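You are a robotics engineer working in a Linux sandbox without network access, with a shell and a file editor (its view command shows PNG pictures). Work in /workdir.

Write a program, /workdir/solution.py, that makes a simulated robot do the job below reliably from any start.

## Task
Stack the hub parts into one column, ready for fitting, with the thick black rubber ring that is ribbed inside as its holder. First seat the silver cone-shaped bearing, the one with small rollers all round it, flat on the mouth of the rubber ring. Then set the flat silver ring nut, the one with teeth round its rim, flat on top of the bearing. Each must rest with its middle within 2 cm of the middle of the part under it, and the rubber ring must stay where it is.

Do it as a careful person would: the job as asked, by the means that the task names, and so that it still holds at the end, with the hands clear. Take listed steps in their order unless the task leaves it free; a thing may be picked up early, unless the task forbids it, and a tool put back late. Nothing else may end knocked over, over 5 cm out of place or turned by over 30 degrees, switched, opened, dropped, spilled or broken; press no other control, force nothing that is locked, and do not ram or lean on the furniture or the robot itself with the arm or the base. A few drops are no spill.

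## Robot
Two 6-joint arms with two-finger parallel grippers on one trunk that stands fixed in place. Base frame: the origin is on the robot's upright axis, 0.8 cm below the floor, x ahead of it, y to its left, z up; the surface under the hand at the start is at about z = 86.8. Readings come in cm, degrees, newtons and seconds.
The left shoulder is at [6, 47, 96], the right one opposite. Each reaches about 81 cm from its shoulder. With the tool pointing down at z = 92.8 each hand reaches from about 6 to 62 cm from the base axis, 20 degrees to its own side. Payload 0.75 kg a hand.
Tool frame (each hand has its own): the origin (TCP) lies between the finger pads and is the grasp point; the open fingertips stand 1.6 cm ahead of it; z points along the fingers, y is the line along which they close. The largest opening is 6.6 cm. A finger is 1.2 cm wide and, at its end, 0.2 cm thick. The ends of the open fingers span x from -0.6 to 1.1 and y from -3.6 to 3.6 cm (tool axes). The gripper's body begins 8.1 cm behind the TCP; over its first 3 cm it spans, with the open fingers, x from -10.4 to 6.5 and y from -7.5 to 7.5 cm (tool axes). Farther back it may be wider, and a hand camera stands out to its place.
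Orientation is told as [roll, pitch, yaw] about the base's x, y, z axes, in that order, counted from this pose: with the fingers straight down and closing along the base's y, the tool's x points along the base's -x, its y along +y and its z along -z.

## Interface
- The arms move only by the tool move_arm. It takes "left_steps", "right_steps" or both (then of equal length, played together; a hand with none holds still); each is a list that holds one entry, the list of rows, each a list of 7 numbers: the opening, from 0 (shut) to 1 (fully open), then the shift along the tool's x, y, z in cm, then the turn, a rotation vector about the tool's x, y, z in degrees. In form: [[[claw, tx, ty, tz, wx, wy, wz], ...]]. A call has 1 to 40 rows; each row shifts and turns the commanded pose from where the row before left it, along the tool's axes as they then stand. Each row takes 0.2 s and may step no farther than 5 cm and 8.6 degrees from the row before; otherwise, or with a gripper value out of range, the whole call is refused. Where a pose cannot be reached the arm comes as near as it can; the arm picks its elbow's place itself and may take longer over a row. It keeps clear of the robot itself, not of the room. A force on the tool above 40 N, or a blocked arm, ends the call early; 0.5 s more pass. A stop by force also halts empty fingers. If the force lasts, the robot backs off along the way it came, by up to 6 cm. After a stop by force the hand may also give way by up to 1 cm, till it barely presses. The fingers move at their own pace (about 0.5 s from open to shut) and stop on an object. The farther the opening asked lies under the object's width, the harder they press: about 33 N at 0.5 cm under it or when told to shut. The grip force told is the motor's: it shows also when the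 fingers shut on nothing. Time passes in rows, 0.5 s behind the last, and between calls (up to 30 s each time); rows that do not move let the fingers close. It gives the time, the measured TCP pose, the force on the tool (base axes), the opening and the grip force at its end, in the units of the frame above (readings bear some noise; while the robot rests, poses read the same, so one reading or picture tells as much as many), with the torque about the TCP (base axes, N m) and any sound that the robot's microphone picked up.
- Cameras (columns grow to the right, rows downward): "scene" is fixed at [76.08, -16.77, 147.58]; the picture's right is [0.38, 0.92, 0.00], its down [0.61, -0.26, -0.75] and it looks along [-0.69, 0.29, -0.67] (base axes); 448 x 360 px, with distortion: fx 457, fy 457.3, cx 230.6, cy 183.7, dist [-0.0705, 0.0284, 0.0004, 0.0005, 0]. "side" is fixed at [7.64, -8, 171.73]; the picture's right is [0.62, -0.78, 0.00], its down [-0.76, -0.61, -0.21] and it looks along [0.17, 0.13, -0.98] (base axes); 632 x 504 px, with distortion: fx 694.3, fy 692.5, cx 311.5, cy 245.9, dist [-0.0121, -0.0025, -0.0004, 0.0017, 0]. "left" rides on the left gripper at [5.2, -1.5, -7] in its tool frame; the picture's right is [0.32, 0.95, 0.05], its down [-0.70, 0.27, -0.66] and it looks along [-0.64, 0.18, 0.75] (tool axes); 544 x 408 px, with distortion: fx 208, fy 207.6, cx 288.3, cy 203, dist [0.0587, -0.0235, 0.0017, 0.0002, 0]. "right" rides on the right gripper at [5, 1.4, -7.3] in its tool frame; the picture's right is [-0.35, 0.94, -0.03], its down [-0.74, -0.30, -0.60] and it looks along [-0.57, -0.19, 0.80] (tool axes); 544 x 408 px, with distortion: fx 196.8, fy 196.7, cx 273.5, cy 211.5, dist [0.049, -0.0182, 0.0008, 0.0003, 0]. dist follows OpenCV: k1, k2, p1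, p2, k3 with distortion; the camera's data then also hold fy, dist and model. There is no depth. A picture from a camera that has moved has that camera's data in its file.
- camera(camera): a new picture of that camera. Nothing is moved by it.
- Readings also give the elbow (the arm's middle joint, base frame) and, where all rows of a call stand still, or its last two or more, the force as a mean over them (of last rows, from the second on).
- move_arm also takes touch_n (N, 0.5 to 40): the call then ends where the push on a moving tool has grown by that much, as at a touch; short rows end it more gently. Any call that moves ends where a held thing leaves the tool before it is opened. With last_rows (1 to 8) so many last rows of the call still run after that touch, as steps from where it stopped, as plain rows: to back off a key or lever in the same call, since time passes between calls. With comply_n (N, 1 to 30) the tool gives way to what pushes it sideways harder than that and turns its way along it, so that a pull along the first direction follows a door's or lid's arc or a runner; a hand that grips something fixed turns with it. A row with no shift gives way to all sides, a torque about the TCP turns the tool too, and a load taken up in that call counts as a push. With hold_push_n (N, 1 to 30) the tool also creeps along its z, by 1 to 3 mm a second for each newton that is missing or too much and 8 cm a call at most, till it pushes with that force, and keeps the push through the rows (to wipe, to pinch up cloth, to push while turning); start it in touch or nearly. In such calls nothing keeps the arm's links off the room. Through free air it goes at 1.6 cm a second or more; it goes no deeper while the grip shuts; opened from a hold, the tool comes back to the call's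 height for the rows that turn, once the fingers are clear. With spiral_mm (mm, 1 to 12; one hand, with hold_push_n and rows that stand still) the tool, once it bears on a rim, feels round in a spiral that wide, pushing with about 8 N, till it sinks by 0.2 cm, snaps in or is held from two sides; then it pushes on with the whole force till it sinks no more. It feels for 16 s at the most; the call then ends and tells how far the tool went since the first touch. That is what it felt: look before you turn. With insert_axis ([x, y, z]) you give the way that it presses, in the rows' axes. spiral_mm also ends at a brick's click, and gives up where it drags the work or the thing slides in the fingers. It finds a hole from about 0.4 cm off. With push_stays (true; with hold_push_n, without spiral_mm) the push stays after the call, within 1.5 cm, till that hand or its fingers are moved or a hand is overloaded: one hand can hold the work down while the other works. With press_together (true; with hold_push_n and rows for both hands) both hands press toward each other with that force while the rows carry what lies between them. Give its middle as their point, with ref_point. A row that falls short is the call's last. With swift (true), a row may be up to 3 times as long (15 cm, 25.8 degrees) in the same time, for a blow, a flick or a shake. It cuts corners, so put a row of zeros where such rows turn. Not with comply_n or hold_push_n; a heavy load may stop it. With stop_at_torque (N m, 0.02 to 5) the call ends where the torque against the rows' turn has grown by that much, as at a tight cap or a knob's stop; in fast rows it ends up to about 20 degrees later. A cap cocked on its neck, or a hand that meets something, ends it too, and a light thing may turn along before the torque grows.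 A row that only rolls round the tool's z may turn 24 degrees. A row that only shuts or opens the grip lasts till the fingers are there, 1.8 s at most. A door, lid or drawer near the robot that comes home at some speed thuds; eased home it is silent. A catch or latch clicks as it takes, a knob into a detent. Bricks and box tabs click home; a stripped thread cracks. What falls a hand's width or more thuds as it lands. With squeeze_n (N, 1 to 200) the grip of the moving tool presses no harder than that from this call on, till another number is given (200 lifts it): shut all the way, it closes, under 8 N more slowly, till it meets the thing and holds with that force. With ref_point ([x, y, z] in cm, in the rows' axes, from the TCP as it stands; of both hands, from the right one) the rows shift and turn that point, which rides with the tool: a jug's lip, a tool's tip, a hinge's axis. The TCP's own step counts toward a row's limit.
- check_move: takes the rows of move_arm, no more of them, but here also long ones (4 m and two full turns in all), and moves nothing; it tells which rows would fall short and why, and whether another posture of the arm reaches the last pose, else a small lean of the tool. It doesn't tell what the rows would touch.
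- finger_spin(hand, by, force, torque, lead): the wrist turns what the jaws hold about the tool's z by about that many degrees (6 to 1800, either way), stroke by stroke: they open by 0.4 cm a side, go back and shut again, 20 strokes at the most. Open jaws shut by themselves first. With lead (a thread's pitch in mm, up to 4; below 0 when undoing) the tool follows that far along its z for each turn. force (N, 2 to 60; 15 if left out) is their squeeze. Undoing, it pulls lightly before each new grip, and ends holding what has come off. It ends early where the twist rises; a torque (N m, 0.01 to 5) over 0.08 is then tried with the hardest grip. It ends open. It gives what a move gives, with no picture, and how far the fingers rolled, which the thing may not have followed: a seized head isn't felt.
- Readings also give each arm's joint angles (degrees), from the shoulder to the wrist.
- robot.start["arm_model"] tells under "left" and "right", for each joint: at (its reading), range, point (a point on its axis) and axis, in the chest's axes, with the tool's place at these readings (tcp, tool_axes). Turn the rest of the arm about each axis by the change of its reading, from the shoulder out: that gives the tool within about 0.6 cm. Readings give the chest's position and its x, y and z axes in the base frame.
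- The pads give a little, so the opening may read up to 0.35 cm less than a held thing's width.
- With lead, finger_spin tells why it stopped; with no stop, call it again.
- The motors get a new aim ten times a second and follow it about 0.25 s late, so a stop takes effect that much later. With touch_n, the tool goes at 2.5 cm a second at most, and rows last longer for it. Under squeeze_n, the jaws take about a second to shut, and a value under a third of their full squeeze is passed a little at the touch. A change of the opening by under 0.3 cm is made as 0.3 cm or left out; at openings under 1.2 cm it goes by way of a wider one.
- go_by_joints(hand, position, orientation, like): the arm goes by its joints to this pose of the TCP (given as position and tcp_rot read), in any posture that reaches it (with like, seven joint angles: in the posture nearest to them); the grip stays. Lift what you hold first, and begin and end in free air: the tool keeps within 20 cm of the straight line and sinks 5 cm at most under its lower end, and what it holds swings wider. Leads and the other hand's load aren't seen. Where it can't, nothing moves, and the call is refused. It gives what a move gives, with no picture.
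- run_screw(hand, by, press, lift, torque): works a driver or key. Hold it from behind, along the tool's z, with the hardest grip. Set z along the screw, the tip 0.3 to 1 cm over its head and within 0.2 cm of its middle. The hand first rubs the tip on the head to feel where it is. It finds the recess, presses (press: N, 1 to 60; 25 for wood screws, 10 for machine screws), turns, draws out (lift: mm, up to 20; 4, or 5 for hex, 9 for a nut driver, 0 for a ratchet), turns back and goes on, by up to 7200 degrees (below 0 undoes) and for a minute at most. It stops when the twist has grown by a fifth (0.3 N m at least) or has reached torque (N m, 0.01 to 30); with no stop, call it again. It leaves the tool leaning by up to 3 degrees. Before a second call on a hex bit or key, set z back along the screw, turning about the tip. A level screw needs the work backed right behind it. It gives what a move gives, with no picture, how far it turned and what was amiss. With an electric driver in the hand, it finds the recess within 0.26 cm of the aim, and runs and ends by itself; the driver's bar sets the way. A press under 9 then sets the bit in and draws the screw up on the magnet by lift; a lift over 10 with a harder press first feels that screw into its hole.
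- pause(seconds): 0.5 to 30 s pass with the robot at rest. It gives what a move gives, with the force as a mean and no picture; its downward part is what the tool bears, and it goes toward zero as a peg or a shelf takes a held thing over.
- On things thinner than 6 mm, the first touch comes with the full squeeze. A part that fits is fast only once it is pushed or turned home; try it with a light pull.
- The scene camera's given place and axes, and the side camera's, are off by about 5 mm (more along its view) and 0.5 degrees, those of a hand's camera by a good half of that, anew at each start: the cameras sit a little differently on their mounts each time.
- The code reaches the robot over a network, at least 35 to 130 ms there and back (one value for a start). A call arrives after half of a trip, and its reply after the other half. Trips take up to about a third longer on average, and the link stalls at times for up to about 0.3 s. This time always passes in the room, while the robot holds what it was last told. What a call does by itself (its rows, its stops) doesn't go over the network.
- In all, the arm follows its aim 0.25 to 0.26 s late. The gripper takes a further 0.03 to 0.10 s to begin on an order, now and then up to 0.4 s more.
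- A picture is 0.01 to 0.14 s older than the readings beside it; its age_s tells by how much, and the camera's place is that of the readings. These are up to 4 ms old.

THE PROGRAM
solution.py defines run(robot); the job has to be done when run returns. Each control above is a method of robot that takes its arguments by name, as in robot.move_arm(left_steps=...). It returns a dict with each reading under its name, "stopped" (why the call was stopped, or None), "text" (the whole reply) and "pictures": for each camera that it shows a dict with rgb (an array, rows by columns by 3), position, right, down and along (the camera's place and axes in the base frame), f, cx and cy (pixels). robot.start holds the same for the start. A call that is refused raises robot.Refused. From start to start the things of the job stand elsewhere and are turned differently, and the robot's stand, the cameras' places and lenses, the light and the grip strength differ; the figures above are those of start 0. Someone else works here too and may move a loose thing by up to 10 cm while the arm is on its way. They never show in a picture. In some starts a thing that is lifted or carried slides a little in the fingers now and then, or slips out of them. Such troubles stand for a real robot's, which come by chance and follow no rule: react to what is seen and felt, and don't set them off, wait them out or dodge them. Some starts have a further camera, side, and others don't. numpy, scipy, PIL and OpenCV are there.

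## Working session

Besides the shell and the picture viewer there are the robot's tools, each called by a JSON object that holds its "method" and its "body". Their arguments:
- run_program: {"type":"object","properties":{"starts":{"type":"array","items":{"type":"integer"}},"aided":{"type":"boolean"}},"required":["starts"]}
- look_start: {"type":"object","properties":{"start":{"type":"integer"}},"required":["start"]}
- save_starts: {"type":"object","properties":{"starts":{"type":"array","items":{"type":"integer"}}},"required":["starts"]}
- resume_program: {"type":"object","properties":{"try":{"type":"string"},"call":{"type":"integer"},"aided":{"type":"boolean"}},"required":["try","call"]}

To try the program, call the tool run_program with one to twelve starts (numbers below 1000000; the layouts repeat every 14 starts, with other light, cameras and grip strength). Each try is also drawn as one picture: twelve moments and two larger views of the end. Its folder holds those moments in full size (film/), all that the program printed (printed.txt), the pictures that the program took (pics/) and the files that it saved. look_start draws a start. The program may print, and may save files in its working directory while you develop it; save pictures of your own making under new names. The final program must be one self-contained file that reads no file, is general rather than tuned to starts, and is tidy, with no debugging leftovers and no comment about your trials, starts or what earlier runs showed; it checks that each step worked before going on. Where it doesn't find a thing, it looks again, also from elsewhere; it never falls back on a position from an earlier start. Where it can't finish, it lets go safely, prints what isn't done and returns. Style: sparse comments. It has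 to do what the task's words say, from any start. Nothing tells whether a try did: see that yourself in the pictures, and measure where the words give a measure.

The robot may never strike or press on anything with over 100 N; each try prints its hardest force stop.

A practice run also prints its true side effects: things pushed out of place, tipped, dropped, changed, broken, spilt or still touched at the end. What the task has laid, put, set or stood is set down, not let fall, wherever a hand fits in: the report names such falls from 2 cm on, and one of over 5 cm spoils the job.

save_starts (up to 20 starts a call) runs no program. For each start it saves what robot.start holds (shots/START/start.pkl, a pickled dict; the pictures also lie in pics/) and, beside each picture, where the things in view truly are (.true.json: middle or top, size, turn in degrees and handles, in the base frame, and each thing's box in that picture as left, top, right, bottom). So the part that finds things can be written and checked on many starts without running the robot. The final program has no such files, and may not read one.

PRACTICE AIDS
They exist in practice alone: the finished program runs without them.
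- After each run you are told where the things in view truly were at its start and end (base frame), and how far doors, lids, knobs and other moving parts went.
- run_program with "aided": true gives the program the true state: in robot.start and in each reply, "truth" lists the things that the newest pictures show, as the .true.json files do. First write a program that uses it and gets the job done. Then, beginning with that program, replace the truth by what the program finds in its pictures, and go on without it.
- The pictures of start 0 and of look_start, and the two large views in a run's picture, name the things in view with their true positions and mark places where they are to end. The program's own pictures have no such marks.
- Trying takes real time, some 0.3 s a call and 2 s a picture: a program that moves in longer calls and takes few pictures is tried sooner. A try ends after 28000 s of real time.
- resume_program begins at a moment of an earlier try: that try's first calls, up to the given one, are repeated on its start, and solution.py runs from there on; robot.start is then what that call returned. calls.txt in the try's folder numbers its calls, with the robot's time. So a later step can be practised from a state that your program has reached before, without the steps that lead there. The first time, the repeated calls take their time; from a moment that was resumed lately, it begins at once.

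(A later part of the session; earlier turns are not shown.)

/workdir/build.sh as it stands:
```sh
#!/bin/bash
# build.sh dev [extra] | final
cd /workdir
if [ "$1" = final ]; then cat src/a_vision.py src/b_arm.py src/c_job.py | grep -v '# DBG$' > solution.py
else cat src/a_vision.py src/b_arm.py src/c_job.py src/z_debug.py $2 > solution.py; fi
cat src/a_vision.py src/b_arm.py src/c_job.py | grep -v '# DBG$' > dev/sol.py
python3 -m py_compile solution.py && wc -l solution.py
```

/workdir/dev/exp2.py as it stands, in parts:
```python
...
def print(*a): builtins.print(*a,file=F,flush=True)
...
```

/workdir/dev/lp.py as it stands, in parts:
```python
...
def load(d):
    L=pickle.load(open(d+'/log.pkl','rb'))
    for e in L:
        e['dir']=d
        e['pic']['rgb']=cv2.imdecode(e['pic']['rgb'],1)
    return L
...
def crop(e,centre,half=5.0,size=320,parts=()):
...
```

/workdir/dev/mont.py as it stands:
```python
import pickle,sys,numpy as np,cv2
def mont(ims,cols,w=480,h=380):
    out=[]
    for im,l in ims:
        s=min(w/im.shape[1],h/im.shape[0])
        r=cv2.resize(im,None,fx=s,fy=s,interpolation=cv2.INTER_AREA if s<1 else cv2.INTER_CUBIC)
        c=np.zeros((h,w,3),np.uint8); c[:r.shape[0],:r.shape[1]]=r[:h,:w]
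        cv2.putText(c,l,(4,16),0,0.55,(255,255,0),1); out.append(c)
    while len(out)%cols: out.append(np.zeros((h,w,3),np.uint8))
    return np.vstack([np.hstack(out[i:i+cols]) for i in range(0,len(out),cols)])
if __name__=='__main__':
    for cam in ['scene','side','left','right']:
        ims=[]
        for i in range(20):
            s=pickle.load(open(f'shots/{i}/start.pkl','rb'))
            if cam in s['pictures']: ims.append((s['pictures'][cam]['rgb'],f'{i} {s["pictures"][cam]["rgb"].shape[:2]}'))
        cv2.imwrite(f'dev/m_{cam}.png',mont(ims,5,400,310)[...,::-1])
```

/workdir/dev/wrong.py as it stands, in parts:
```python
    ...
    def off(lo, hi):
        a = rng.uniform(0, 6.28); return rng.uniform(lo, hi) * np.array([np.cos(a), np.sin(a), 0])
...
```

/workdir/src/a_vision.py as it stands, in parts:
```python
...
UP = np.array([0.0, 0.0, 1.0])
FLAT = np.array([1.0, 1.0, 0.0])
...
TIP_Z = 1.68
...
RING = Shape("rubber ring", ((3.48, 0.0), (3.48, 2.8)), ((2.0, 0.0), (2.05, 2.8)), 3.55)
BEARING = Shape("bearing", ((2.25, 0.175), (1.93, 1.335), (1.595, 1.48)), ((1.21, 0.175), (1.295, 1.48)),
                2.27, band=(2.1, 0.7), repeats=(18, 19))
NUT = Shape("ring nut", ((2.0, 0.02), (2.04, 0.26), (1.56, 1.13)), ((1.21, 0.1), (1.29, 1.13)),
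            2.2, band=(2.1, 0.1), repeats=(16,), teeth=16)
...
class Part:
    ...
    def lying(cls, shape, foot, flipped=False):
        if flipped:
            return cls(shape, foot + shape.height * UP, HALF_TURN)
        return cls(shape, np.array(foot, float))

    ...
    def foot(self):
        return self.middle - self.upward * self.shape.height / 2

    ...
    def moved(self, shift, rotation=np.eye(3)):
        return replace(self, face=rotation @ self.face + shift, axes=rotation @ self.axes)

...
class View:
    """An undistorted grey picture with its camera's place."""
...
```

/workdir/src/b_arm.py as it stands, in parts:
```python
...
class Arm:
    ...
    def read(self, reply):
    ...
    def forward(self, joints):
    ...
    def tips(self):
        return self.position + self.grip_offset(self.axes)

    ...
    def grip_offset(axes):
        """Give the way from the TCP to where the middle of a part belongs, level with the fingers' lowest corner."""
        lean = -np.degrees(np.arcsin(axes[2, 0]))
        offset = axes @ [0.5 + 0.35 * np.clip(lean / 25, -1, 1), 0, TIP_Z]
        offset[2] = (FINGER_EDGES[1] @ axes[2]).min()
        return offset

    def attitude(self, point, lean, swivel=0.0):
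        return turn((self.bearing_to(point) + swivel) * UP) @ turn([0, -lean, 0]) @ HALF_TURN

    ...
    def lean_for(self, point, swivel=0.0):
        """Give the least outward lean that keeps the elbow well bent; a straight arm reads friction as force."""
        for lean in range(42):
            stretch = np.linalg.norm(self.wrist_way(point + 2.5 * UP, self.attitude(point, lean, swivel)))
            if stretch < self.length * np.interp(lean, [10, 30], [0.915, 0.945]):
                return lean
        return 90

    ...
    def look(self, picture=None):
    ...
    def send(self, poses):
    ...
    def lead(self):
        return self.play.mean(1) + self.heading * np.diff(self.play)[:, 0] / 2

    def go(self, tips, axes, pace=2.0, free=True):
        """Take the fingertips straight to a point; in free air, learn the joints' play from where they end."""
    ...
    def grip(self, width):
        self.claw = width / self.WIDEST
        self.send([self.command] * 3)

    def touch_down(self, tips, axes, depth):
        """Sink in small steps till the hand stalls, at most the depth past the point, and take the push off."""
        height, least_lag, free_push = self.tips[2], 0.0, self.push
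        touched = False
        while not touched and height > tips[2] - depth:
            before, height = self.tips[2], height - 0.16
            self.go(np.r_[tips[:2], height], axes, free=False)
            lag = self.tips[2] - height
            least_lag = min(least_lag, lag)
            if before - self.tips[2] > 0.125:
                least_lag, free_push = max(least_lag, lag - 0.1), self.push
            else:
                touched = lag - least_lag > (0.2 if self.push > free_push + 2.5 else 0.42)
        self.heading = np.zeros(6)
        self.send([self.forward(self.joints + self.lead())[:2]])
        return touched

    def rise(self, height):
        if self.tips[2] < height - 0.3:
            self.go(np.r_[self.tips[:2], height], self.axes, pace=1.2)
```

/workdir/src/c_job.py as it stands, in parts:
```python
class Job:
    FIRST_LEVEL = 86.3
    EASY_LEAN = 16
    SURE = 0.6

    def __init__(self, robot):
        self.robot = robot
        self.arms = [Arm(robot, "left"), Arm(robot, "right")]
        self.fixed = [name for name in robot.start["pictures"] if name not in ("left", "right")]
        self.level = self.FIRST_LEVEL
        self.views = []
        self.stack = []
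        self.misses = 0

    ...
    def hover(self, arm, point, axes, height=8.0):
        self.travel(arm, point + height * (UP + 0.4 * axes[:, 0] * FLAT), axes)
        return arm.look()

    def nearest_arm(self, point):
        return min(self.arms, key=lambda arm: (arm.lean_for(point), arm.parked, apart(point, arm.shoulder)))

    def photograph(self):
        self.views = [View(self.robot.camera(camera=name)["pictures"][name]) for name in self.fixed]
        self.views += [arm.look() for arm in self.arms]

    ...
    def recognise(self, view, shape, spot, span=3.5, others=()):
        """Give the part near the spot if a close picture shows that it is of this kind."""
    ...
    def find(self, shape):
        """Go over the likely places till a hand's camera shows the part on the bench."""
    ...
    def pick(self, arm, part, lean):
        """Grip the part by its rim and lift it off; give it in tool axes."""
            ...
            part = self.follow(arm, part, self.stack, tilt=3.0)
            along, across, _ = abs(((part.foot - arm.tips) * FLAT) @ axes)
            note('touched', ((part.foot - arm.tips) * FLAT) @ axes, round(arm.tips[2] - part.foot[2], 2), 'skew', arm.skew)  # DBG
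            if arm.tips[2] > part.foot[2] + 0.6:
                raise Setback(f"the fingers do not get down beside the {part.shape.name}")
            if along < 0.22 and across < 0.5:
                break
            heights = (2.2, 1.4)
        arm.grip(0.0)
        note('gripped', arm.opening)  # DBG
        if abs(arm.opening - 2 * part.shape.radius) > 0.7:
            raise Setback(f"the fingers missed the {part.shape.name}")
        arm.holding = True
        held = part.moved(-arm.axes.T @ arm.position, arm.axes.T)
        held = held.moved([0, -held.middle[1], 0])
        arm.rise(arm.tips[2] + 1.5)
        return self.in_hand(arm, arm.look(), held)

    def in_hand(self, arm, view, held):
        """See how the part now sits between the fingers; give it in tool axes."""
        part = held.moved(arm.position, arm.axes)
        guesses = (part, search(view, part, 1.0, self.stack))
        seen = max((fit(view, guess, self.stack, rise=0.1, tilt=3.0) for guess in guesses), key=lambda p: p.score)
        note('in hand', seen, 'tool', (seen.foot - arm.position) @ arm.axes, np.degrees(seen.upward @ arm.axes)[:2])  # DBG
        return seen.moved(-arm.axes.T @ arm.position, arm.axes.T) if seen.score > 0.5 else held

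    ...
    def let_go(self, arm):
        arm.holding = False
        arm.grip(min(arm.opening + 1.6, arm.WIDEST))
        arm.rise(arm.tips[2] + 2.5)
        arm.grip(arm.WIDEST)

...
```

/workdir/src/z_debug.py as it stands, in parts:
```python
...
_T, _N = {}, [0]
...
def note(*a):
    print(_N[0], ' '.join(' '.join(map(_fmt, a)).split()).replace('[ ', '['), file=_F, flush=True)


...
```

```bash
cd /workdir && cat > solution.py <<'E'
import numpy as np
def run(robot):
    h='right'
    def mv(c,dz,n=1,**k):
        r=robot.move_arm(**{h+'_steps':[[[c,-dz*np.sin(np.radians(8)),0,-dz,0,0,0]]*n]},**k)
        t=[t for t in robot.camera(camera=h)['truth'] if 'ring nut' in t['name']][0]
        print(r[h+'_position'][2],r[h+'_opening'],r[h+'_gripper_force'],r[h+'_wrist_force'][2],t['centre'],t['tilt'],(r['stopped'] or '')[30:50])
    print(robot.start[h+'_position'],robot.start[h+'_opening'],robot.start[h+'_gripper_force'])
    mv(0,0,5)
    for i in range(10): mv(0,0.25)
E
```

```text
(no output)
```

{"method": "resume_program", "body": {"try": "009_start8", "call": 74, "aided": true}}

```text
start 8: the program ran to its end; ended at 80 s after 22 calls; force stops 0; side effects: ring nut is still touched; picture: runs/010_start8/film.png
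truly, at the start (base frame, cm): taper roller bearing middle [28.4, 24.1, 86.8], turned 35.0 degrees; ribbed rubber ring middle [36.7, 13.1, 87.5], turned -61.0 degrees; toothed ring nut middle [44.3, -12.5, 86.6], turned 166.0 degrees; parts scale tare button middle [55.2, 43.2, 88.0], slid to -0.0 (shut 0.0, open 0.2); rusty stud hook middle [60.0, 19.6, 87.2], turned -126.0 degrees; parts scale middle [57.5, 53.2, 87.0], turned -46.0 degrees; stepped clamp middle [68.2, 27.5, 86.7], turned 22.0 degrees; long guard bracket middle [61.7, 11.5, 87.0], turned -138.0 degrees; rusty mounting plate middle [63.7, -4.7, 86.7], turned -51.0 degrees; push-fit air connector middle [64.4, -11.2, 87.4], turned 173.0 degrees; adjustable link rod middle [64.4, 8.2, 87.1], turned 137.0 degrees; channel bracket middle [72.9, 35.7, 87.9], turned 88.0 degrees; slide clip middle [71.9, 21.0, 86.6], turned -162.0 degrees; rod end middle [69.2, 13.2, 86.8], turned 137.0 degrees; tall panel bracket middle [77.3, 30.2, 87.9], turned -126.0 degrees
truly, at the end (base frame, cm): taper roller bearing middle [36.0, 12.6, 89.6], turned 32.0 degrees; ribbed rubber ring middle [36.7, 13.1, 87.5], turned -61.0 degrees; toothed ring nut middle [44.3, -13.0, 87.1], turned 175.0 degrees; push-fit air connector middle [64.4, -11.2, 87.4], turned 173.0 degrees; rusty mounting plate middle [63.7, -4.7, 86.7], turned -51.0 degrees; adjustable link rod middle [64.4, 8.2, 87.1], turned 137.0 degrees; air tube middle [72.6, -17.7, 86.6]; grey mounting plate middle [70.0, 2.2, 86.9], turned 73.0 degrees; parts scale tare button middle [55.2, 43.2, 88.0], slid to -0.0 (shut 0.0, open 0.2); long guard bracket middle [61.7, 11.5, 87.0], turned -138.0 degrees; air tube middle [76.6, -16.8, 86.6]; bolt gauge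 block middle [62.0, -40.7, 88.6], turned -84.0 degrees; long link strap middle [76.0, -0.4, 86.2], turned -144.0 degrees; long link strap middle [78.1, -2.2, 86.2], turned 42.0 degrees; parts scale middle [57.5, 53.2, 87.0], turned -46.0 degrees; rod end middle [69.2, 13.2, 86.8], turned 137.0 degrees
truly, parts that move: parts scale tare button slides from 0 (shut) to 2 (open) mm: -0 at the start, -0 to -0 on the way, -0 at the end
[44.68, -12.26, 88.14] 4.19 18.7
88.14 4.19 18.7 4.3 [44.4, -12.6, 86.7] 0 
88.14 4.19 18.6 0.7 [44.4, -12.6, 86.7] 0 
88.17 4.16 17.5 -0.3 [44.4, -12.7, 86.7] 1 
88.3 4.05 17.5 -3.6 [44.4, -12.8, 86.7] 2 
88.3 4.05 19.1 -4.8 [44.4, -12.8, 86.7] 2 
88.4 4.0 17.8 -4.8 [44.3, -12.8, 86.8] 4 
88.59 3.89 19.8 -4.7 [44.3, -12.9, 86.9] 6 
88.63 3.86 19.3 -4.5 [44.3, -12.9, 86.9] 7 
88.73 3.83 17.3 -7.4 [44.3, -12.9, 86.9] 8 
88.88 3.78 18.9 -8.8 [44.3, -13.0, 87.0] 10 
88.97 3.78 18.9 -8.8 [44.3, -13.0, 87.1] 10
```

```bash
cd /workdir && ls runs/010_start8/pics | tr '\n' ' '; python3 - <<'E'
import cv2,glob,sys
sys.path.insert(0,'dev')
from mont import mont
fs=sorted(glob.glob('runs/010_start8/pics/*right.png'))[-11:]
ims=[]
for f in (fs[0],fs[3],fs[6],fs[-1]):
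    im=cv2.imread(f); h,w=im.shape[:2]
    ims.append((im[int(h*.33):int(h*.67),int(w*.33):int(w*.67)],f[-14:]))
cv2.imwrite('dev/p.png',mont(ims,2,640,480))
E
sed -n '/^5[0-9] PICK/,/^74/p' runs/009_start8/out.txt | cut -c1-140
```

```text
089_right.json 089_right.png 091_right.json 091_right.png 093_right.json 093_right.png 095_right.json 095_right.png 097_right.json 097_right.png 099_right.json 099_right.png 102_right.json 102_right.png 104_right.json 104_right.png 106_right.json 106_right.png 108_right.json 108_right.png 110_right.json 110_right.png 58 PICK right <ring nut [43.71 -12.67 86.04] tilt [0. 0.] sc 0.86 d [-0.59 -0.17 0. ] t0> 8 0
59 go r [43.65 -12.63 90.94] err [-0.01 0.07 -0.1 ] dq [0.01 -0.16 0.11 -0.23 -0.16 0.31] -++--- 7.4 6.59
60 follow <ring nut [43.87 -12.63 86.17] tilt [1.1 0.5] sc 0.98 d [-0.42 -0.13 0.14] t0>
61 go r [43.91 -12.56 89.04] err [-0.01 0.05 -0.13] dq [-0.07 -0.07 -0.14 0.05 0.17 0.14] -++--- 5.7 6.59
62 follow <ring nut [43.97 -12.58 86.18] tilt [0.8 0.2] sc 0.95 d [-0.32 -0.08 0.14] t0>
63 go r [43.96 -12.47 87.69] err [0.03 0.1 -0.08] dq [-0. -0.18 0.16 -0.34 -0.09 0.23] -+++-- 3.9 6.59
64 follow <ring nut [44.06 -12.55 86.17] tilt [0.2 0.2] sc 0.94 d [-0.24 -0.05 0.14] t0>
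65 go r [44.13 -12.6 86.94] err [0.02 -0.09 0.07] dq [0.1 -0.07 0.27 -0.01 -0.34 0.28] -++--- 5.3 6.59
66 go r [44.22 -12.63 86.67] err [0.06 -0.16 -0.11] dq [0.11 -0.02 -0.22 0.2 0.5 0.29] -++--- 4.2 6.59
67 go r [44.24 -12.61 86.65] err [0.08 -0.16 0.03] dq [0.11 0.08 -0.13 0.2 0.41 0.29] -++--- 5.2 6.59
68 go r [44.21 -12.66 86.55] err [0.03 -0.18 0.09] dq [0.13 0.23 -0.26 0.2 0.39 0.31] -++--- 6.2 6.59
69 go r [44.23 -12.62 86.36] err [0.07 -0.16 0.06] dq [0.11 0.07 -0.04 0.2 0.23 0.28] -++--- 5.5 6.59
70 go r [44.24 -12.6 86.25] err [0.09 -0.15 0.11] dq [0.1 0.07 0.07 0.2 0.12 0.27] -++--- 5.3 6.59
71 go r [44.22 -12.63 86.16] err [0.06 -0.16 0.18] dq [0.11 0.19 0.01 0.2 0.07 0.28] -++--- 10.3 6.59
73 follow <ring nut [44.08 -12.54 86.16] tilt [0.2 -0. ] sc 0.95 d [-0.22 -0.04 0.12] t0>
73 touched [0.03 0.17 -0. ] 0.05 skew [-0.04 1.14 -0.01]
74 gripped 4.19
```

View /workdir/dev/p.png

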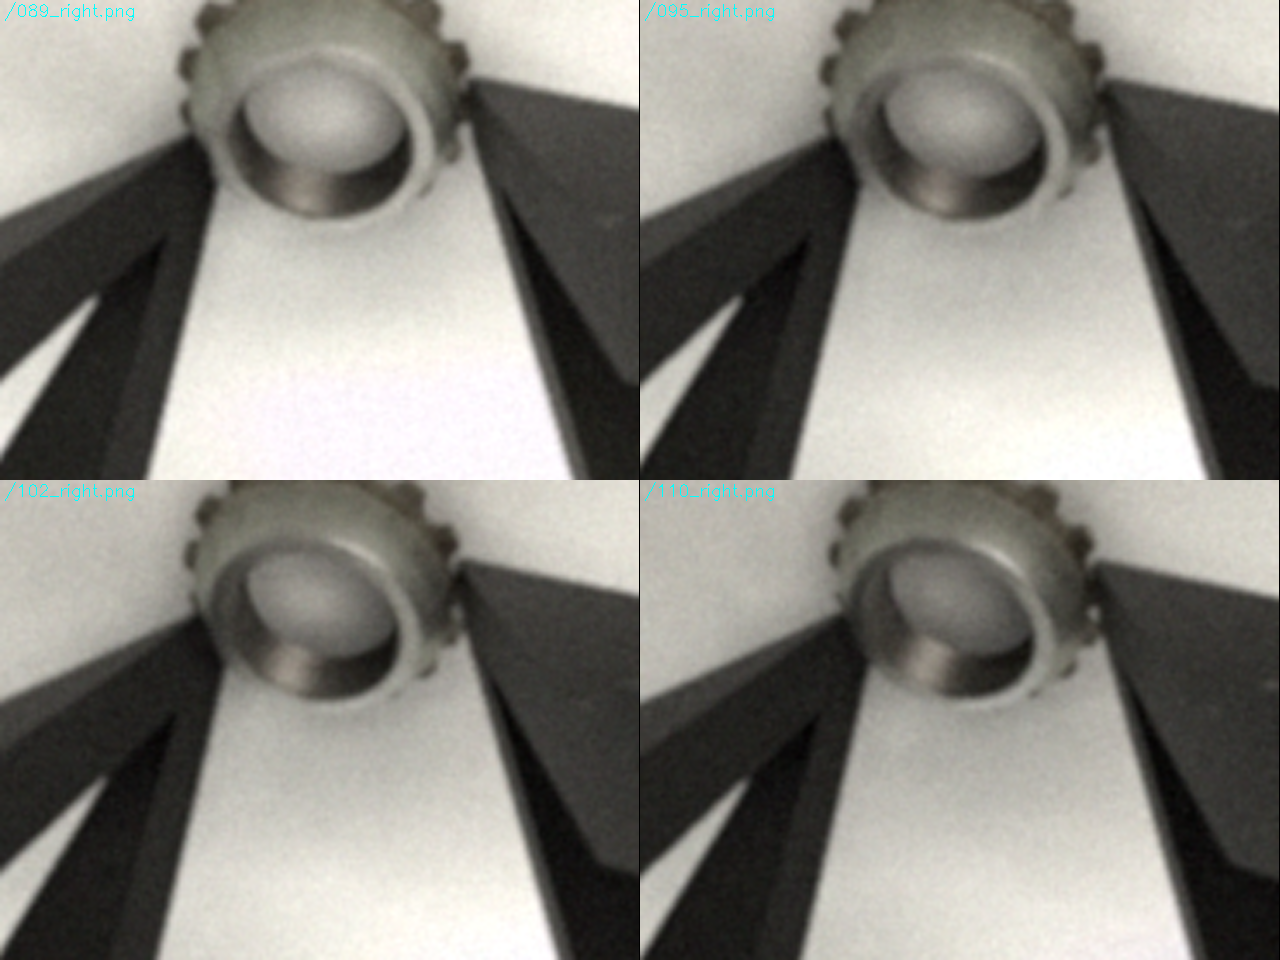

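```bash
cd /workdir && python3 - <<'E'
p='src/b_arm.py'; s=open(p).read()
s=s.replace('''        self.heading = np.zeros(6)
        self.send([self.forward(self.joints + self.lead())[:2]])
        return touched
''','''        return touched

    def ease(self):
        self.heading = np.zeros(6)
        self.send([self.forward(self.joints + self.lead())[:2]])
''').replace("at most the depth past the point, and take the push off.","at most the depth past the point.")
s=s.replace("lean = -np.degrees(np.arcsin(axes[2, 0]))\n        offset = axes @ [0.5 + 0.35 * np.clip(lean / 25, -1, 1), 0, TIP_Z]","offset = axes @ [0.5 - np.clip(0.8 * axes[2, 0], -0.35, 0.35), 0, TIP_Z]")
open(p,'w').write(s)
p='src/c_job.py'; s=open(p).read()
s=s.replace('''        arm.grip(0.0)
        note('gripped', arm.opening)  # DBG
''','''        arm.go(np.r_[part.foot[:2], min(arm.tips[2], part.foot[2]) - self.PRESS], axes, free=False)
        self.dbg = [arm.tips[2] - part.foot[2], arm.push]  # DBG
        arm.grip(0.0)
        self.dbg += [arm.tips[2] - part.foot[2], arm.push, arm.opening]  # DBG
        note('gripped', np.array(self.dbg))  # DBG
        arm.ease()
''').replace("    SURE = 0.6\n","    SURE = 0.6\n    PRESS = 0.7\n")
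s=s.replace('''        arm.holding = False
        arm.grip(min''','''        arm.holding = False
        arm.ease()
        arm.grip(min''')
open(p,'w').write(s)
E
cat > dev/griptest.py <<'E'


def _work(self):
    import itertools
    pictures = self.robot.start["pictures"]
    self.views = [View(pictures[name]) for name in self.fixed] + [arm.look(pictures[arm.name]) for arm in self.arms]
    self.stack = [Part.lying(RING, self.find(RING).foot)]
    rng = np.random.default_rng(int(pictures['left']['f'] * 10))
    for shape in (BEARING, NUT):
        part = self.find(shape)
        arm = self.nearest_arm(part.foot)
        for press, sq in itertools.product((0.3, 0.7, 1.2), (10, 20, 33)):
            self.PRESS, arm.SQUEEZE = press, sq
            lean = max(arm.lean_for(part.foot), rng.choice([0, 10, 22]))
            self.dbg = []
            try:
                spot = part.foot
                held = self.pick(arm, part, lean)
                axes = arm.attitude(spot, lean)
                arm.go(spot + 1.5 * UP + 3 * axes[:, 0] * FLAT, axes, pace=4)
                arm.go(spot + 1.5 * UP, axes, pace=4)
                self.robot.pause(seconds=10)
                held = self.in_hand(arm, arm.look(), held)
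                h = held.moved(arm.position, arm.axes)
                note('RES', shape.name[-3:], press, sq, lean, np.array(self.dbg), 'then', arm.opening, round(h.foot[2] - arm.tips[2], 2), _T[shape]['tilt'])
                arm.go(spot + 0.5 * UP, axes); arm.go(spot, axes, free=False)
                self.let_go(arm)
            except Setback as s:
                note('RES', shape.name[-3:], press, sq, lean, np.array(self.dbg), 'FAIL', s)
                arm.holding = False
                arm.rise(arm.tips[2] + 3); arm.grip(6.6)
            part = self.recognise(self.hover(arm, spot, arm.attitude(spot, lean)), shape, spot)
            if not part:
                self.photograph(); part = self.find(shape)
Job.work = _work
E
./build.sh dev dev/griptest.py
```

```text
1011 solution.py
```

{"method": "run_program", "body": {"starts": [8,9,2,13], "aided": true}}

```text
start 8: the program ran to its end; ended at 670 s after 569 calls; force stops 3, the hardest at 49 N; side effects: none; picture: runs/011_start8/film.png
truly, at the start (base frame, cm): taper roller bearing middle [28.4, 24.1, 86.8], turned 35.0 degrees; ribbed rubber ring middle [36.7, 13.1, 87.5], turned -61.0 degrees; toothed ring nut middle [44.3, -12.5, 86.6], turned 166.0 degrees; parts scale tare button middle [55.2, 43.2, 88.0], slid to -0.0 (shut 0.0, open 0.2); rusty stud hook middle [60.0, 19.6, 87.2], turned -126.0 degrees; parts scale middle [57.5, 53.2, 87.0], turned -46.0 degrees; stepped clamp middle [68.2, 27.5, 86.7], turned 22.0 degrees; long guard bracket middle [61.7, 11.5, 87.0], turned -138.0 degrees; rusty mounting plate middle [63.7, -4.7, 86.7], turned -51.0 degrees; push-fit air connector middle [64.4, -11.2, 87.4], turned 173.0 degrees; adjustable link rod middle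 [64.4, 8.2, 87.1], turned 137.0 degrees; channel bracket middle [72.9, 35.7, 87.9], turned 88.0 degrees; slide clip middle [71.9, 21.0, 86.6], turned -162.0 degrees; rod end middle [69.2, 13.2, 86.8], turned 137.0 degrees; tall panel bracket middle [77.3, 30.2, 87.9], turned -126.0 degrees
truly, at the end (base frame, cm): taper roller bearing middle [28.3, 23.9, 86.8], turned 34.0 degrees; ribbed rubber ring middle [36.7, 13.1, 87.5], turned -61.0 degrees; toothed ring nut middle [43.0, -12.6, 86.6], turned 177.0 degrees; push-fit air connector middle [64.4, -11.2, 87.4], turned 173.0 degrees; rusty mounting plate middle [63.7, -4.7, 86.7], turned -51.0 degrees; parts scale tare button middle [55.2, 43.2, 88.0], slid to -0.0 (shut 0.0, open 0.2); air tube middle [72.6, -17.7, 86.6]; adjustable link rod middle [64.4, 8.2, 87.1], turned 137.0 degrees; bolt gauge block middle [62.0, -40.7, 88.6], turned -84.0 degrees; grey mounting plate middle [70.0, 2.2, 86.9], turned 73.0 degrees; parts scale middle [57.5, 53.2, 87.0], turned -46.0 degrees; long guard bracket middle [61.7, 11.5, 87.0], turned -138.0 degrees; air tube middle [76.6, -16.8, 86.6]; rusty stud hook middle [60.0, 19.6, 87.2], turned -126.0 degrees; long link strap middle [76.0, -0.4, 86.2], turned -144.0 degrees; long link strap middle [78.1, -2.2, 86.2], turned 42.0 degrees
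truly, parts that move: parts scale tare button slides from 0 (shut) to 2 (open) mm: -0 at the start, -0 to -0 on the way, -0 at the end

start 9: the program ran to its end; ended at 701 s after 591 calls; force stops 0; side effects: none; picture: runs/011_start9/film.png
truly, at the start (base frame, cm): taper roller bearing middle [46.6, 18.4, 86.1], turned 2.0 degrees; ribbed rubber ring middle [44.4, -2.1, 86.8], turned -152.0 degrees; toothed ring nut middle [48.1, -15.2, 86.0], turned 146.0 degrees; rusty mounting plate middle [63.2, -19.5, 86.0], turned -62.0 degrees; push-fit air connector middle [62.6, -26.0, 86.8], turned 162.0 degrees; rusty stud hook middle [62.1, 0.3, 86.5], turned -109.0 degrees; long guard bracket middle [63.4, -3.9, 86.3], turned -147.0 degrees; adjustable link rod middle [66.3, -7.0, 86.4], turned 126.0 degrees; parts scale tare button middle [59.0, 35.6, 87.3], slid to -0.0 (shut 0.0, open 0.2); stepped clamp middle [69.1, 10.8, 86.0], turned -7.0 degrees; grey mounting plate middle [73.8, -13.6, 86.2], turned 67.0 degrees
truly, at the end (base frame, cm): taper roller bearing middle [44.8, 19.1, 86.1], turned 11.0 degrees; ribbed rubber ring middle [44.4, -2.1, 86.8], turned -152.0 degrees; toothed ring nut middle [46.2, -15.7, 86.0], turned 142.0 degrees; rusty mounting plate middle [63.2, -19.5, 86.0], turned -62.0 degrees; push-fit air connector middle [62.6, -26.0, 86.8], turned 162.0 degrees; adjustable link rod middle [66.3, -7.0, 86.4], turned 126.0 degrees; long guard bracket middle [63.4, -3.9, 86.3], turned -147.0 degrees; rusty stud hook middle [62.1, 0.3, 86.5], turned -109.0 degrees; grey mounting plate middle [73.8, -13.6, 86.2], turned 67.0 degrees; parts scale tare button middle [59.0, 35.6, 87.3], slid to -0.0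 (shut 0.0, open 0.2); air tube middle [69.6, -34.0, 86.0]; rod end middle [71.9, -2.9, 86.2], turned 126.0 degrees; long link strap middle [76.0, -17.6, 85.5], turned -155.0 degrees; air tube middle [73.6, -33.8, 85.9]; long link strap middle [77.8, -19.7, 85.5], turned 31.0 degrees; short link strap middle [80.5, -23.7, 85.5], turned -137.0 degrees
truly, parts that move: parts scale tare button slides from 0 (shut) to 2 (open) mm: -0 at the start, -0 to -0 on the way, -0 at the end

start 2: the program ran to its end; ended at 675 s after 579 calls; force stops 0; side effects: none; picture: runs/011_start2/film.png
truly, at the start (base frame, cm): taper roller bearing middle [40.1, 15.7, 87.6], turned -34.0 degrees; ribbed rubber ring middle [41.5, 3.4, 88.3], turned 47.0 degrees; toothed ring nut middle [41.6, -7.4, 87.4], turned 126.0 degrees; rusty stud hook middle [61.7, 19.1, 88.0], turned -113.0 degrees; push-fit air connector middle [64.6, -12.2, 88.2], turned 170.0 degrees; rusty mounting plate middle [64.2, -5.7, 87.5], turned -54.0 degrees; long guard bracket middle [62.9, 10.6, 87.8], turned -140.0 degrees; bolt gauge block middle [59.6, -40.1, 89.4], turned -92.0 degrees; stepped clamp middle [68.8, 29.7, 87.5], turned -11.0 degrees; adjustable link rod middle [65.5, 7.1, 87.9], turned 134.0 degrees; air tube middle [72.6, -19.1, 87.4]; slide clip middle [72.3, 20.2, 87.4], turned -142.0 degrees; rod end middle [70.4, 12.0, 87.6], turned 134.0 degrees; parts scale middle [61.7, 53.2, 87.8], turned -85.0 degrees
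truly, at the end (base frame, cm): taper roller bearing middle [37.6, 16.6, 87.6], turned -43.0 degrees; ribbed rubber ring middle [41.5, 3.4, 88.3], turned 47.0 degrees; toothed ring nut middle [41.6, -10.3, 87.4], turned 125.0 degrees; push-fit air connector middle [64.6, -12.2, 88.2], turned 170.0 degrees; rusty mounting plate middle [64.2, -5.7, 87.5], turned -54.0 degrees; adjustable link rod middle [65.5, 7.1, 87.9], turned 134.0 degrees; long guard bracket middle [62.9, 10.6, 87.8], turned -140.0 degrees; bolt gauge block middle [59.6, -40.1, 89.4], turned -92.0 degrees; air tube middle [72.6, -19.1, 87.4]; grey mounting plate middle [72.5, 2.9, 87.7], turned 52.0 degrees; parts scale middle [61.7, 53.2, 87.8], turned -85.0 degrees; air tube middle [76.5, -18.4, 87.4]; rusty stud hook middle [61.7, 19.1, 88.0], turned -113.0 degrees; long link strap middle [76.6, -1.9, 87.0], turned -147.0 degrees; rod end middle [70.4, 12.0, 87.6], turned 134.0 degrees; long link strap middle [78.7, -3.8, 87.0], turned 39.0 degrees
truly, parts that move: parts scale tare button slides from 0 (shut) to 2 (open) mm: -0 at the start, -0 to -0 on the way, -0 at the end

start 13: the program ran to its end; ended at 737 s after 602 calls; force stops 0; side effects: none; picture: runs/011_start13/film.png
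truly, at the start (base frame, cm): taper roller bearing middle [45.0, 22.9, 86.9], turned 17.0 degrees; ribbed rubber ring middle [37.1, 12.5, 87.6], turned -64.0 degrees; toothed ring nut middle [34.2, -14.7, 86.8], turned 151.0 degrees; rusty stud hook middle [62.3, 16.1, 87.3], turned -118.0 degrees; stepped clamp middle [65.7, 25.3, 86.8], turned 21.0 degrees; long guard bracket middle [63.2, 10.2, 87.1], turned -137.0 degrees; push-fit air connector middle [66.2, -12.4, 87.5], turned 174.0 degrees; rusty mounting plate middle [65.4, -5.9, 86.8], turned -50.0 degrees; adjustable link rod middle [66.0, 6.9, 87.2], turned 138.0 degrees; channel bracket middle [69.4, 33.6, 88.0], turned 154.0 degrees; slide clip middle [72.0, 20.4, 86.7], turned -139.0 degrees; rod end middle [70.6, 12.0, 87.0], turned 138.0 degrees; parts scale middle [59.9, 51.9, 87.1], turned -82.0 degrees; amber reflector middle [75.8, 13.4, 86.6], turned -109.0 degrees; tall panel bracket middle [78.8, 32.5, 88.0], turned -140.0 degrees; tall panel bracket middle [80.2, 22.0, 88.0], turned 90.0 degrees
truly, at the end (base frame, cm): taper roller bearing middle [43.9, 22.1, 86.9], turned 23.0 degrees; ribbed rubber ring middle [37.1, 12.5, 87.6], turned -64.0 degrees; toothed ring nut middle [33.2, -15.2, 86.8], turned 154.0 degrees; parts scale tare button middle [52.2, 45.3, 88.1], slid to -0.0 (shut 0.0, open 0.2); push-fit air connector middle [66.2, -12.4, 87.5], turned 174.0 degrees; parts scale middle [59.9, 51.9, 87.1], turned -82.0 degrees; rusty mounting plate middle [65.4, -5.9, 86.8], turned -50.0 degrees; stepped clamp middle [65.7, 25.3, 86.8], turned 21.0 degrees; rusty stud hook middle [62.3, 16.1, 87.3], turned -118.0 degrees; channel bracket middle [69.4, 33.6, 88.0], turned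 154.0 degrees; bolt gauge block middle [64.3, -42.0, 88.7], turned -83.0 degrees; adjustable link rod middle [66.0, 6.9, 87.2], turned 138.0 degrees; long guard bracket middle [63.2, 10.2, 87.1], turned -137.0 degrees; air tube middle [74.6, -18.8, 86.8]
truly, parts that move: parts scale tare button slides from 0 (shut) to 2 (open) mm: -0 at the start, -0 to -0 on the way, -0 at the end
```

```bash
cd /workdir; for k in 8 9 2 13; do echo == $k; grep -E 'RES' runs/011_start$k/out.txt | sed -E 's/^[0-9]+ RES //; s/stopped in row.*limit/force/; s/\(the read.*//' | cut -c1-100; done
```

```text
== 8
ing 0.3 10 0 [-0.08 17.4 -0.11 16.4 5.91] then 4.46 0.11 1
ing 0.3 20 22 [0.03 22.6 -0.01 13.7 4.37] then 4.37 0.02 1
ing 0.3 33 0 [-0.11 16.6 -0.12 13.9 4.4 ] then 4.4 0.11 0
ing 0.7 10 22 [0.03 34.7 ] FAIL force at 49 N 
ing 0.7 20 0 [-0.11 31.4 -0.12 28.6 4.43] then 4.43 0.08 1
ing 0.7 33 0 [-0.14 29.9 -0.15 27. 4.4 ] then 4.4 0.06 1
ing 1.2 10 0 [] FAIL force at 44 N 
ing 1.2 20 0 [-0.15 38.5 -0.14 34.2 5.27] then 4.43 0.11 1
ing 1.2 33 22 [] FAIL force at 49 N 
nut 0.3 10 22 [0.08 11.5 0.04 8.5 4.29] then 4.27 -0.05 1
nut 0.3 20 0 [-0.02 10.4 -0.06 5.4 4.24] then 4.24 0.05 1
nut 0.3 33 0 [0. 11.2 -0.04 9.6 4.24] then 4.19 0.03 1
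nut 0.7 10 22 [0.03 13.9 0.03 14.7 4.21] then 4.21 -0.02 1
nut 0.7 20 10 [0.05 20. -0.03 15.2 4.16] then 4.16 -0.01 1
nut 0.7 33 22 [0.04 15.8 0.04 13. 4.1 ] then 4.13 -0.01 2
nut 1.2 10 10 [-0.02 22.3 -0.04 14.9 4.16] then 4.19 -0.0 1
nut 1.2 20 22 [0.04 22.9 0.03 16.9 4.13] then 4.13 -0.04 2
nut 1.2 33 10 [0. 23.3 -0.03 20.4 4.13] then 4.08 -0.2 5
== 9
ing 0.3 10 0 [-0.08 12. -0.09 9.9 4.56] then 4.54 0.08 0
ing 0.3 20 10 [-0.01 14.7 -0.03 11.7 4.51] then 4.32 -0.27 7
ing 0.3 33 22 [0.08 12.7 0.08 10.6 4.37] then 4.37 -0.08 1
ing 0.7 10 10 [-0.01 20.1 -0.03 17.4 4.46] then 4.46 -0.04 1
ing 0.7 20 10 [-0. 19.4 -0. 13.2 4.43] then 4.43 0.02 0
ing 0.7 33 10 [-0.01 17.5 -0.02 15.3 4.43] then 4.4 0.02 3
ing 1.2 10 10 [0. 23.6 -0. 18.8 4.46] then 4.43 0.02 1
ing 1.2 20 0 [-0.08 24.9 -0.09 17.5 4.43] then 4.43 0.04 1
ing 1.2 33 22 [0.03 26.9 0.02 17.8 4.37] then 4.32 -0.23 5
nut 0.3 10 10 [-0.08 11.8 -0.08 6.1 4.16] then 4.16 0.11 0
nut 0.3 20 10 [-0.09 14. -0.1 7.6 4.16] then 4.16 0.11 1
nut 0.3 33 22 [-0.04 8.3 -0.04 7.6 4.1 ] then 4.1 0.06 1
nut 0.7 10 22 [-0.05 17.3 -0.06 12.1 4.16] then 4.16 0.06 1
nut 0.7 20 0 [-0.16 18.6 -0.16 12.3 4.16] then 4.16 -0.07 2
nut 0.7 33 22 [-0.08 15. -0.07 11.5 4.13] then 4.13 0.04 0
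nut 1.2 10 22 [-0.06 23. -0.06 16.5 4.16] FAIL the part left the fingers
nut 1.2 20 22 [-0.07 24. -0.05 16.7 4.16] then 4.16 0.02 1
nut 1.2 33 10 [-0.15 24.8 -0.13 17.1 4.13] then 4.13 0.13 1
== 2
ing 0.3 10 10 [-0.03 12.3 -0.07 10.1 4.5 ] then 4.45 0.0 1
ing 0.3 20 0 [-0.11 14.7 -0.13 11.1 4.44] then 4.44 0.14 0
ing 0.3 33 0 [-0.11 12.2 -0.12 10.6 4.43] then 4.43 0.17 1
ing 0.7 10 10 [-0.12 21.4 -0.12 15.4 4.45] FAIL the part left the fingers
ing 0.7 20 22 [-0.01 21.9 -0.03 13.6 4.4 ] then 4.35 -0.11 4
ing 0.7 33 22 [-0.03 22.7 -0.03 12. 4.38] then 4.35 -0.04 4
ing 1.2 10 0 [-0.15 27.6 -0.16 21.4 4.49] then 4.46 0.1 1
ing 1.2 20 10 [-0.12 28.4 -0.11 20.9 4.41] FAIL the part left the fingers
ing 1.2 33 0 [-0.13 26. -0.12 25.3 4.41] then 4.41 0.26 1
nut 0.3 10 10 [-0.01 10.3 0. 9. 4.18] then 4.18 -0.0 1
nut 0.3 20 22 [0.08 6.1 0.05 5.5 4.13] then 4.13 -0.06 0
nut 0.3 33 10 [-0.05 13.7 -0.01 8.4 4.13] then 4.13 0.01 1
nut 0.7 10 10 [-0.05 18.2 -0.06 12.5 4.18] then 4.18 0.01 0
nut 0.7 20 1 [-0.05 14.9 -0.09 7.7 4.16] then 4.16 0.06 1
nut 0.7 33 22 [0.04 18.2 0.04 7.7 4.12] then 4.12 -0.05 0
nut 1.2 10 22 [0.05 22.2 0.06 13.6 4.17] then 4.16 -0.1 1
nut 1.2 20 22 [0.09 21.4 0.04 14.2 4.13] then 4.13 -0.08 2
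nut 1.2 33 10 [-0. 22.2 -0.01 13.8 4.14] then 4.14 0.03 2
== 13
ing 0.3 10 0 [-0.06 14.2 -0.06 16.2 4.53] then 4.51 0.06 0
ing 0.3 20 0 [-0.04 11.4 -0.05 7.8 4.47] then 4.47 0.06 1
ing 0.3 33 10 [-0.02 11.2 -0.02 8.1 4.4 ] then 4.4 0.02 2
ing 0.7 10 10 [0.01 20.7 -0.02 15.2 4.47] then 4.44 -0.05 1
ing 0.7 20 0 [-0.07 17.2 -0.05 14. 4.44] then 4.44 0.07 0
ing 0.7 33 22 [0.05 20.7 0.03 13.2 4.4 ] then 4.4 -0.02 0
ing 1.2 10 0 [-0.1 27.8 -0.08 23.5 4.47] then 4.47 0.07 1
ing 1.2 20 22 [0.05 24.8 0.03 18.8 4.38] then 4.38 -0.08 2
ing 1.2 33 0 [-0.1 26.5 -0.1 23.7 4.4] then 4.4 0.04 1
nut 0.3 10 0 [-0.11 10.6 -0.13 7. 4.18] then 4.18 -0.05 3
nut 0.3 20 10 [-0.13 17.5 -0.14 14.7 4.14] then 4.14 0.09 0
nut 0.3 33 10 [-0.12 13.4 -0.13 10.5 4.14] then 4.14 0.11 1
nut 0.7 10 22 [-0.05 20.5 -0.07 12.8 4.16] then 4.16 0.07 2
nut 0.7 20 10 [-0.11 20.1 -0.12 14.4 4.16] then 4.14 0.11 1
nut 0.7 33 22 [-0.07 19.1 -0.05 12.8 4.11] then 4.11 0.1 2
nut 1.2 10 0 [-0.15 23.3 -0.17 20.1 6.05] then 4.18 0.1 0
nut 1.2 20 10 [-0.1 29.8 -0.12 21.1 4.14] then 4.14 0.09 1
nut 1.2 33 0 [-0.13 29.9 -0.17 22. 4.11] then 4.11 0.19 1
```

```bash
cd /workdir && for k in 9 2; do echo == $k; grep -v -E ' rec |leads' runs/011_start$k/out.txt | grep -B6 'FAIL the part left' | sed -E 's/<(rubber ring|ring nut|bearing) \[[^]]*\]/<\1/; s/ dq \[[^]]*\]//; s/; the commanded.*one//; s/ skew.*//' | grep -v -E 'RES|follow' | cut -c1-150; done
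```

```text
== 9
515 go r [46.97 -15.33 85.47] err [0.1 -0.21 1.18] -+++-+ 23.0 6.59
516 gripped [-0.06 23. -0.06 16.5 4.16]
518 go r [47.19 -15.42 86.68] err [0. 0. -0.32] 0--0+0 -10.7 4.16
519 in hand <ring nut tilt [0. 0.1] sc 0.99 d [-0.29 -0.03 0.22] t0> tool [1. 0.02 1.59] [-22.43 0.06]
520 go r [44.5 -16.66 87.27] err [0.15 0.23 0.07] +-++-- -3.3 4.16
521 !! 5.1 stopped in row 2 (right hand): the held thing left the tool []
== 2
120 touched [0.04 0.02 -0.01] -0.11
121 go l [39.36 15.59 86.71] err [0.05 -0.02 0.7 ] 0++--+ 21.4 6.58
122 gripped [-0.12 21.4 -0.12 15.4 4.45]
124 go l [38.89 15.13 88.12] err [-0.08 -0.05 -0.1 ] 0--0+0 -10.7 4.38
125 in hand <bearing tilt [0.9 1.9] sc 0.98 d [-0.27 -0.21 -0.02] t2> tool [0.74 -0.02 1.81] [-9.92 1.67]
126 !! 7.4 stopped in row 2 (left hand): the held thing left the tool []
--
244 go l [37.82 16.78 86.74] err [0.04 -0.05 0.27] +++--+ 12.4 6.55
245 touched [0.02 0.07 -0. ] -0.09
246 go l [37.87 16.72 86.72] err [0.09 -0.08 1.18] +++--+ 28.4 6.54
247 gripped [-0.12 28.4 -0.11 20.9 4.41]
249 !! 6.4 stopped in row 3 (left hand): the held thing left the tool []
```

```bash
cd /workdir && sed -n '/^118 SETBACK/,/^135/p' runs/009_start13/out.txt | grep -v ' go ' | cut -c1-170; python3 - <<'E'
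import sys; sys.path.insert(0,'dev')
from lp import *
ims=[]
for d,lo in (('runs/009_start13',119),('runs/009_start9',130),('runs/009_start10',125)):
    L=[e for e in load(d) if e['n']>lo and e['tags'][0] in ('hover','_inspect')][:4 if lo>119 else 2]
    for e in L:
        t=e['truth']['ring nut']; print(d,e['n'],t['centre'],t['tilt'])
        ims.append((crop(e,np.array(t['centre']),6),f"{d[-2:]} {e['n']}"))
cv2.imwrite('dev/p.png',mont(ims,5,320,320))
E
```

```text
118 SETBACK the part left the fingers
127 leads ring nut ([68.0, 23.3, 84.9], 0.56) ([65.7, 23.7, 86.4], 0.44) ([61.9, 23.9, 87.5], 0.5) ([62.2, 23.8, 88.4], 0.43) ([67.2, -11.8, 85.5], 0.49) ([39.6, -0.4, 91
129 rec bearing False <bearing [64.91 23.88 86.78] tilt [7. 6.9] sc 0.24 d [27.7 11.66 -2.19] t2> 0.071
129 rec bearing True <bearing [66.48 24.45 86.4 ] tilt [5.7 -1.9] sc 0.36 d [29.25 12.13 -2.57] t2> 0.01
129 rec ring nut False <ring nut [65.54 24.32 85.29] tilt [-4.7 -6.7] sc 0.34 d [31.49 23.16 -0.95] t180> 0.033
129 rec ring nut True <ring nut [66.01 24.39 87.07] tilt [6.9 -5.4] sc 0.38 d [32.08 23.23 0.83] t180> 0.046
131 rec bearing False <bearing [64.37 24.9 88. ] tilt [6.1 -7.7] sc 0.24 d [27.15 12.5 -0.97] t2> 0.059
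131 rec bearing True <bearing [65.47 24.58 85.83] tilt [9.5 0.4] sc 0.35 d [28.29 12.28 -3.14] t2> 0.022
131 rec ring nut False <ring nut [69.01 23.64 82.27] tilt [-6.2 -3.9] sc 0.37 d [34.95 22.51 -3.97] t180> 0.019
131 rec ring nut True <ring nut [64.39 23.79 87.58] tilt [4.3 6.8] sc 0.33 d [30.43 22.76 1.34] t180> 0.04
135 leads ring nut ([66.5, -12.2, 85.9], 0.46) ([39.9, -0.5, 92.1], 0.45) ([60.0, -5.8, 81.1], 0.43)
runs/009_start13 129 [34.0, 1.1, 86.8] 180
runs/009_start13 131 [34.0, 1.1, 86.8] 180
runs/009_start9 143 [47.7, -5.0, 87.6] 64
runs/009_start9 145 [47.7, -5.0, 87.6] 64
runs/009_start9 147 [47.7, -5.0, 87.6] 64
runs/009_start9 149 [47.7, -5.0, 87.6] 64
runs/009_start10 131 [33.0, -10.6, 87.4] 65
runs/009_start10 133 [33.0, -10.6, 87.4] 65
runs/009_start10 135 [33.0, -10.6, 87.4] 65
runs/009_start10 137 [33.0, -10.6, 87.4] 65
```

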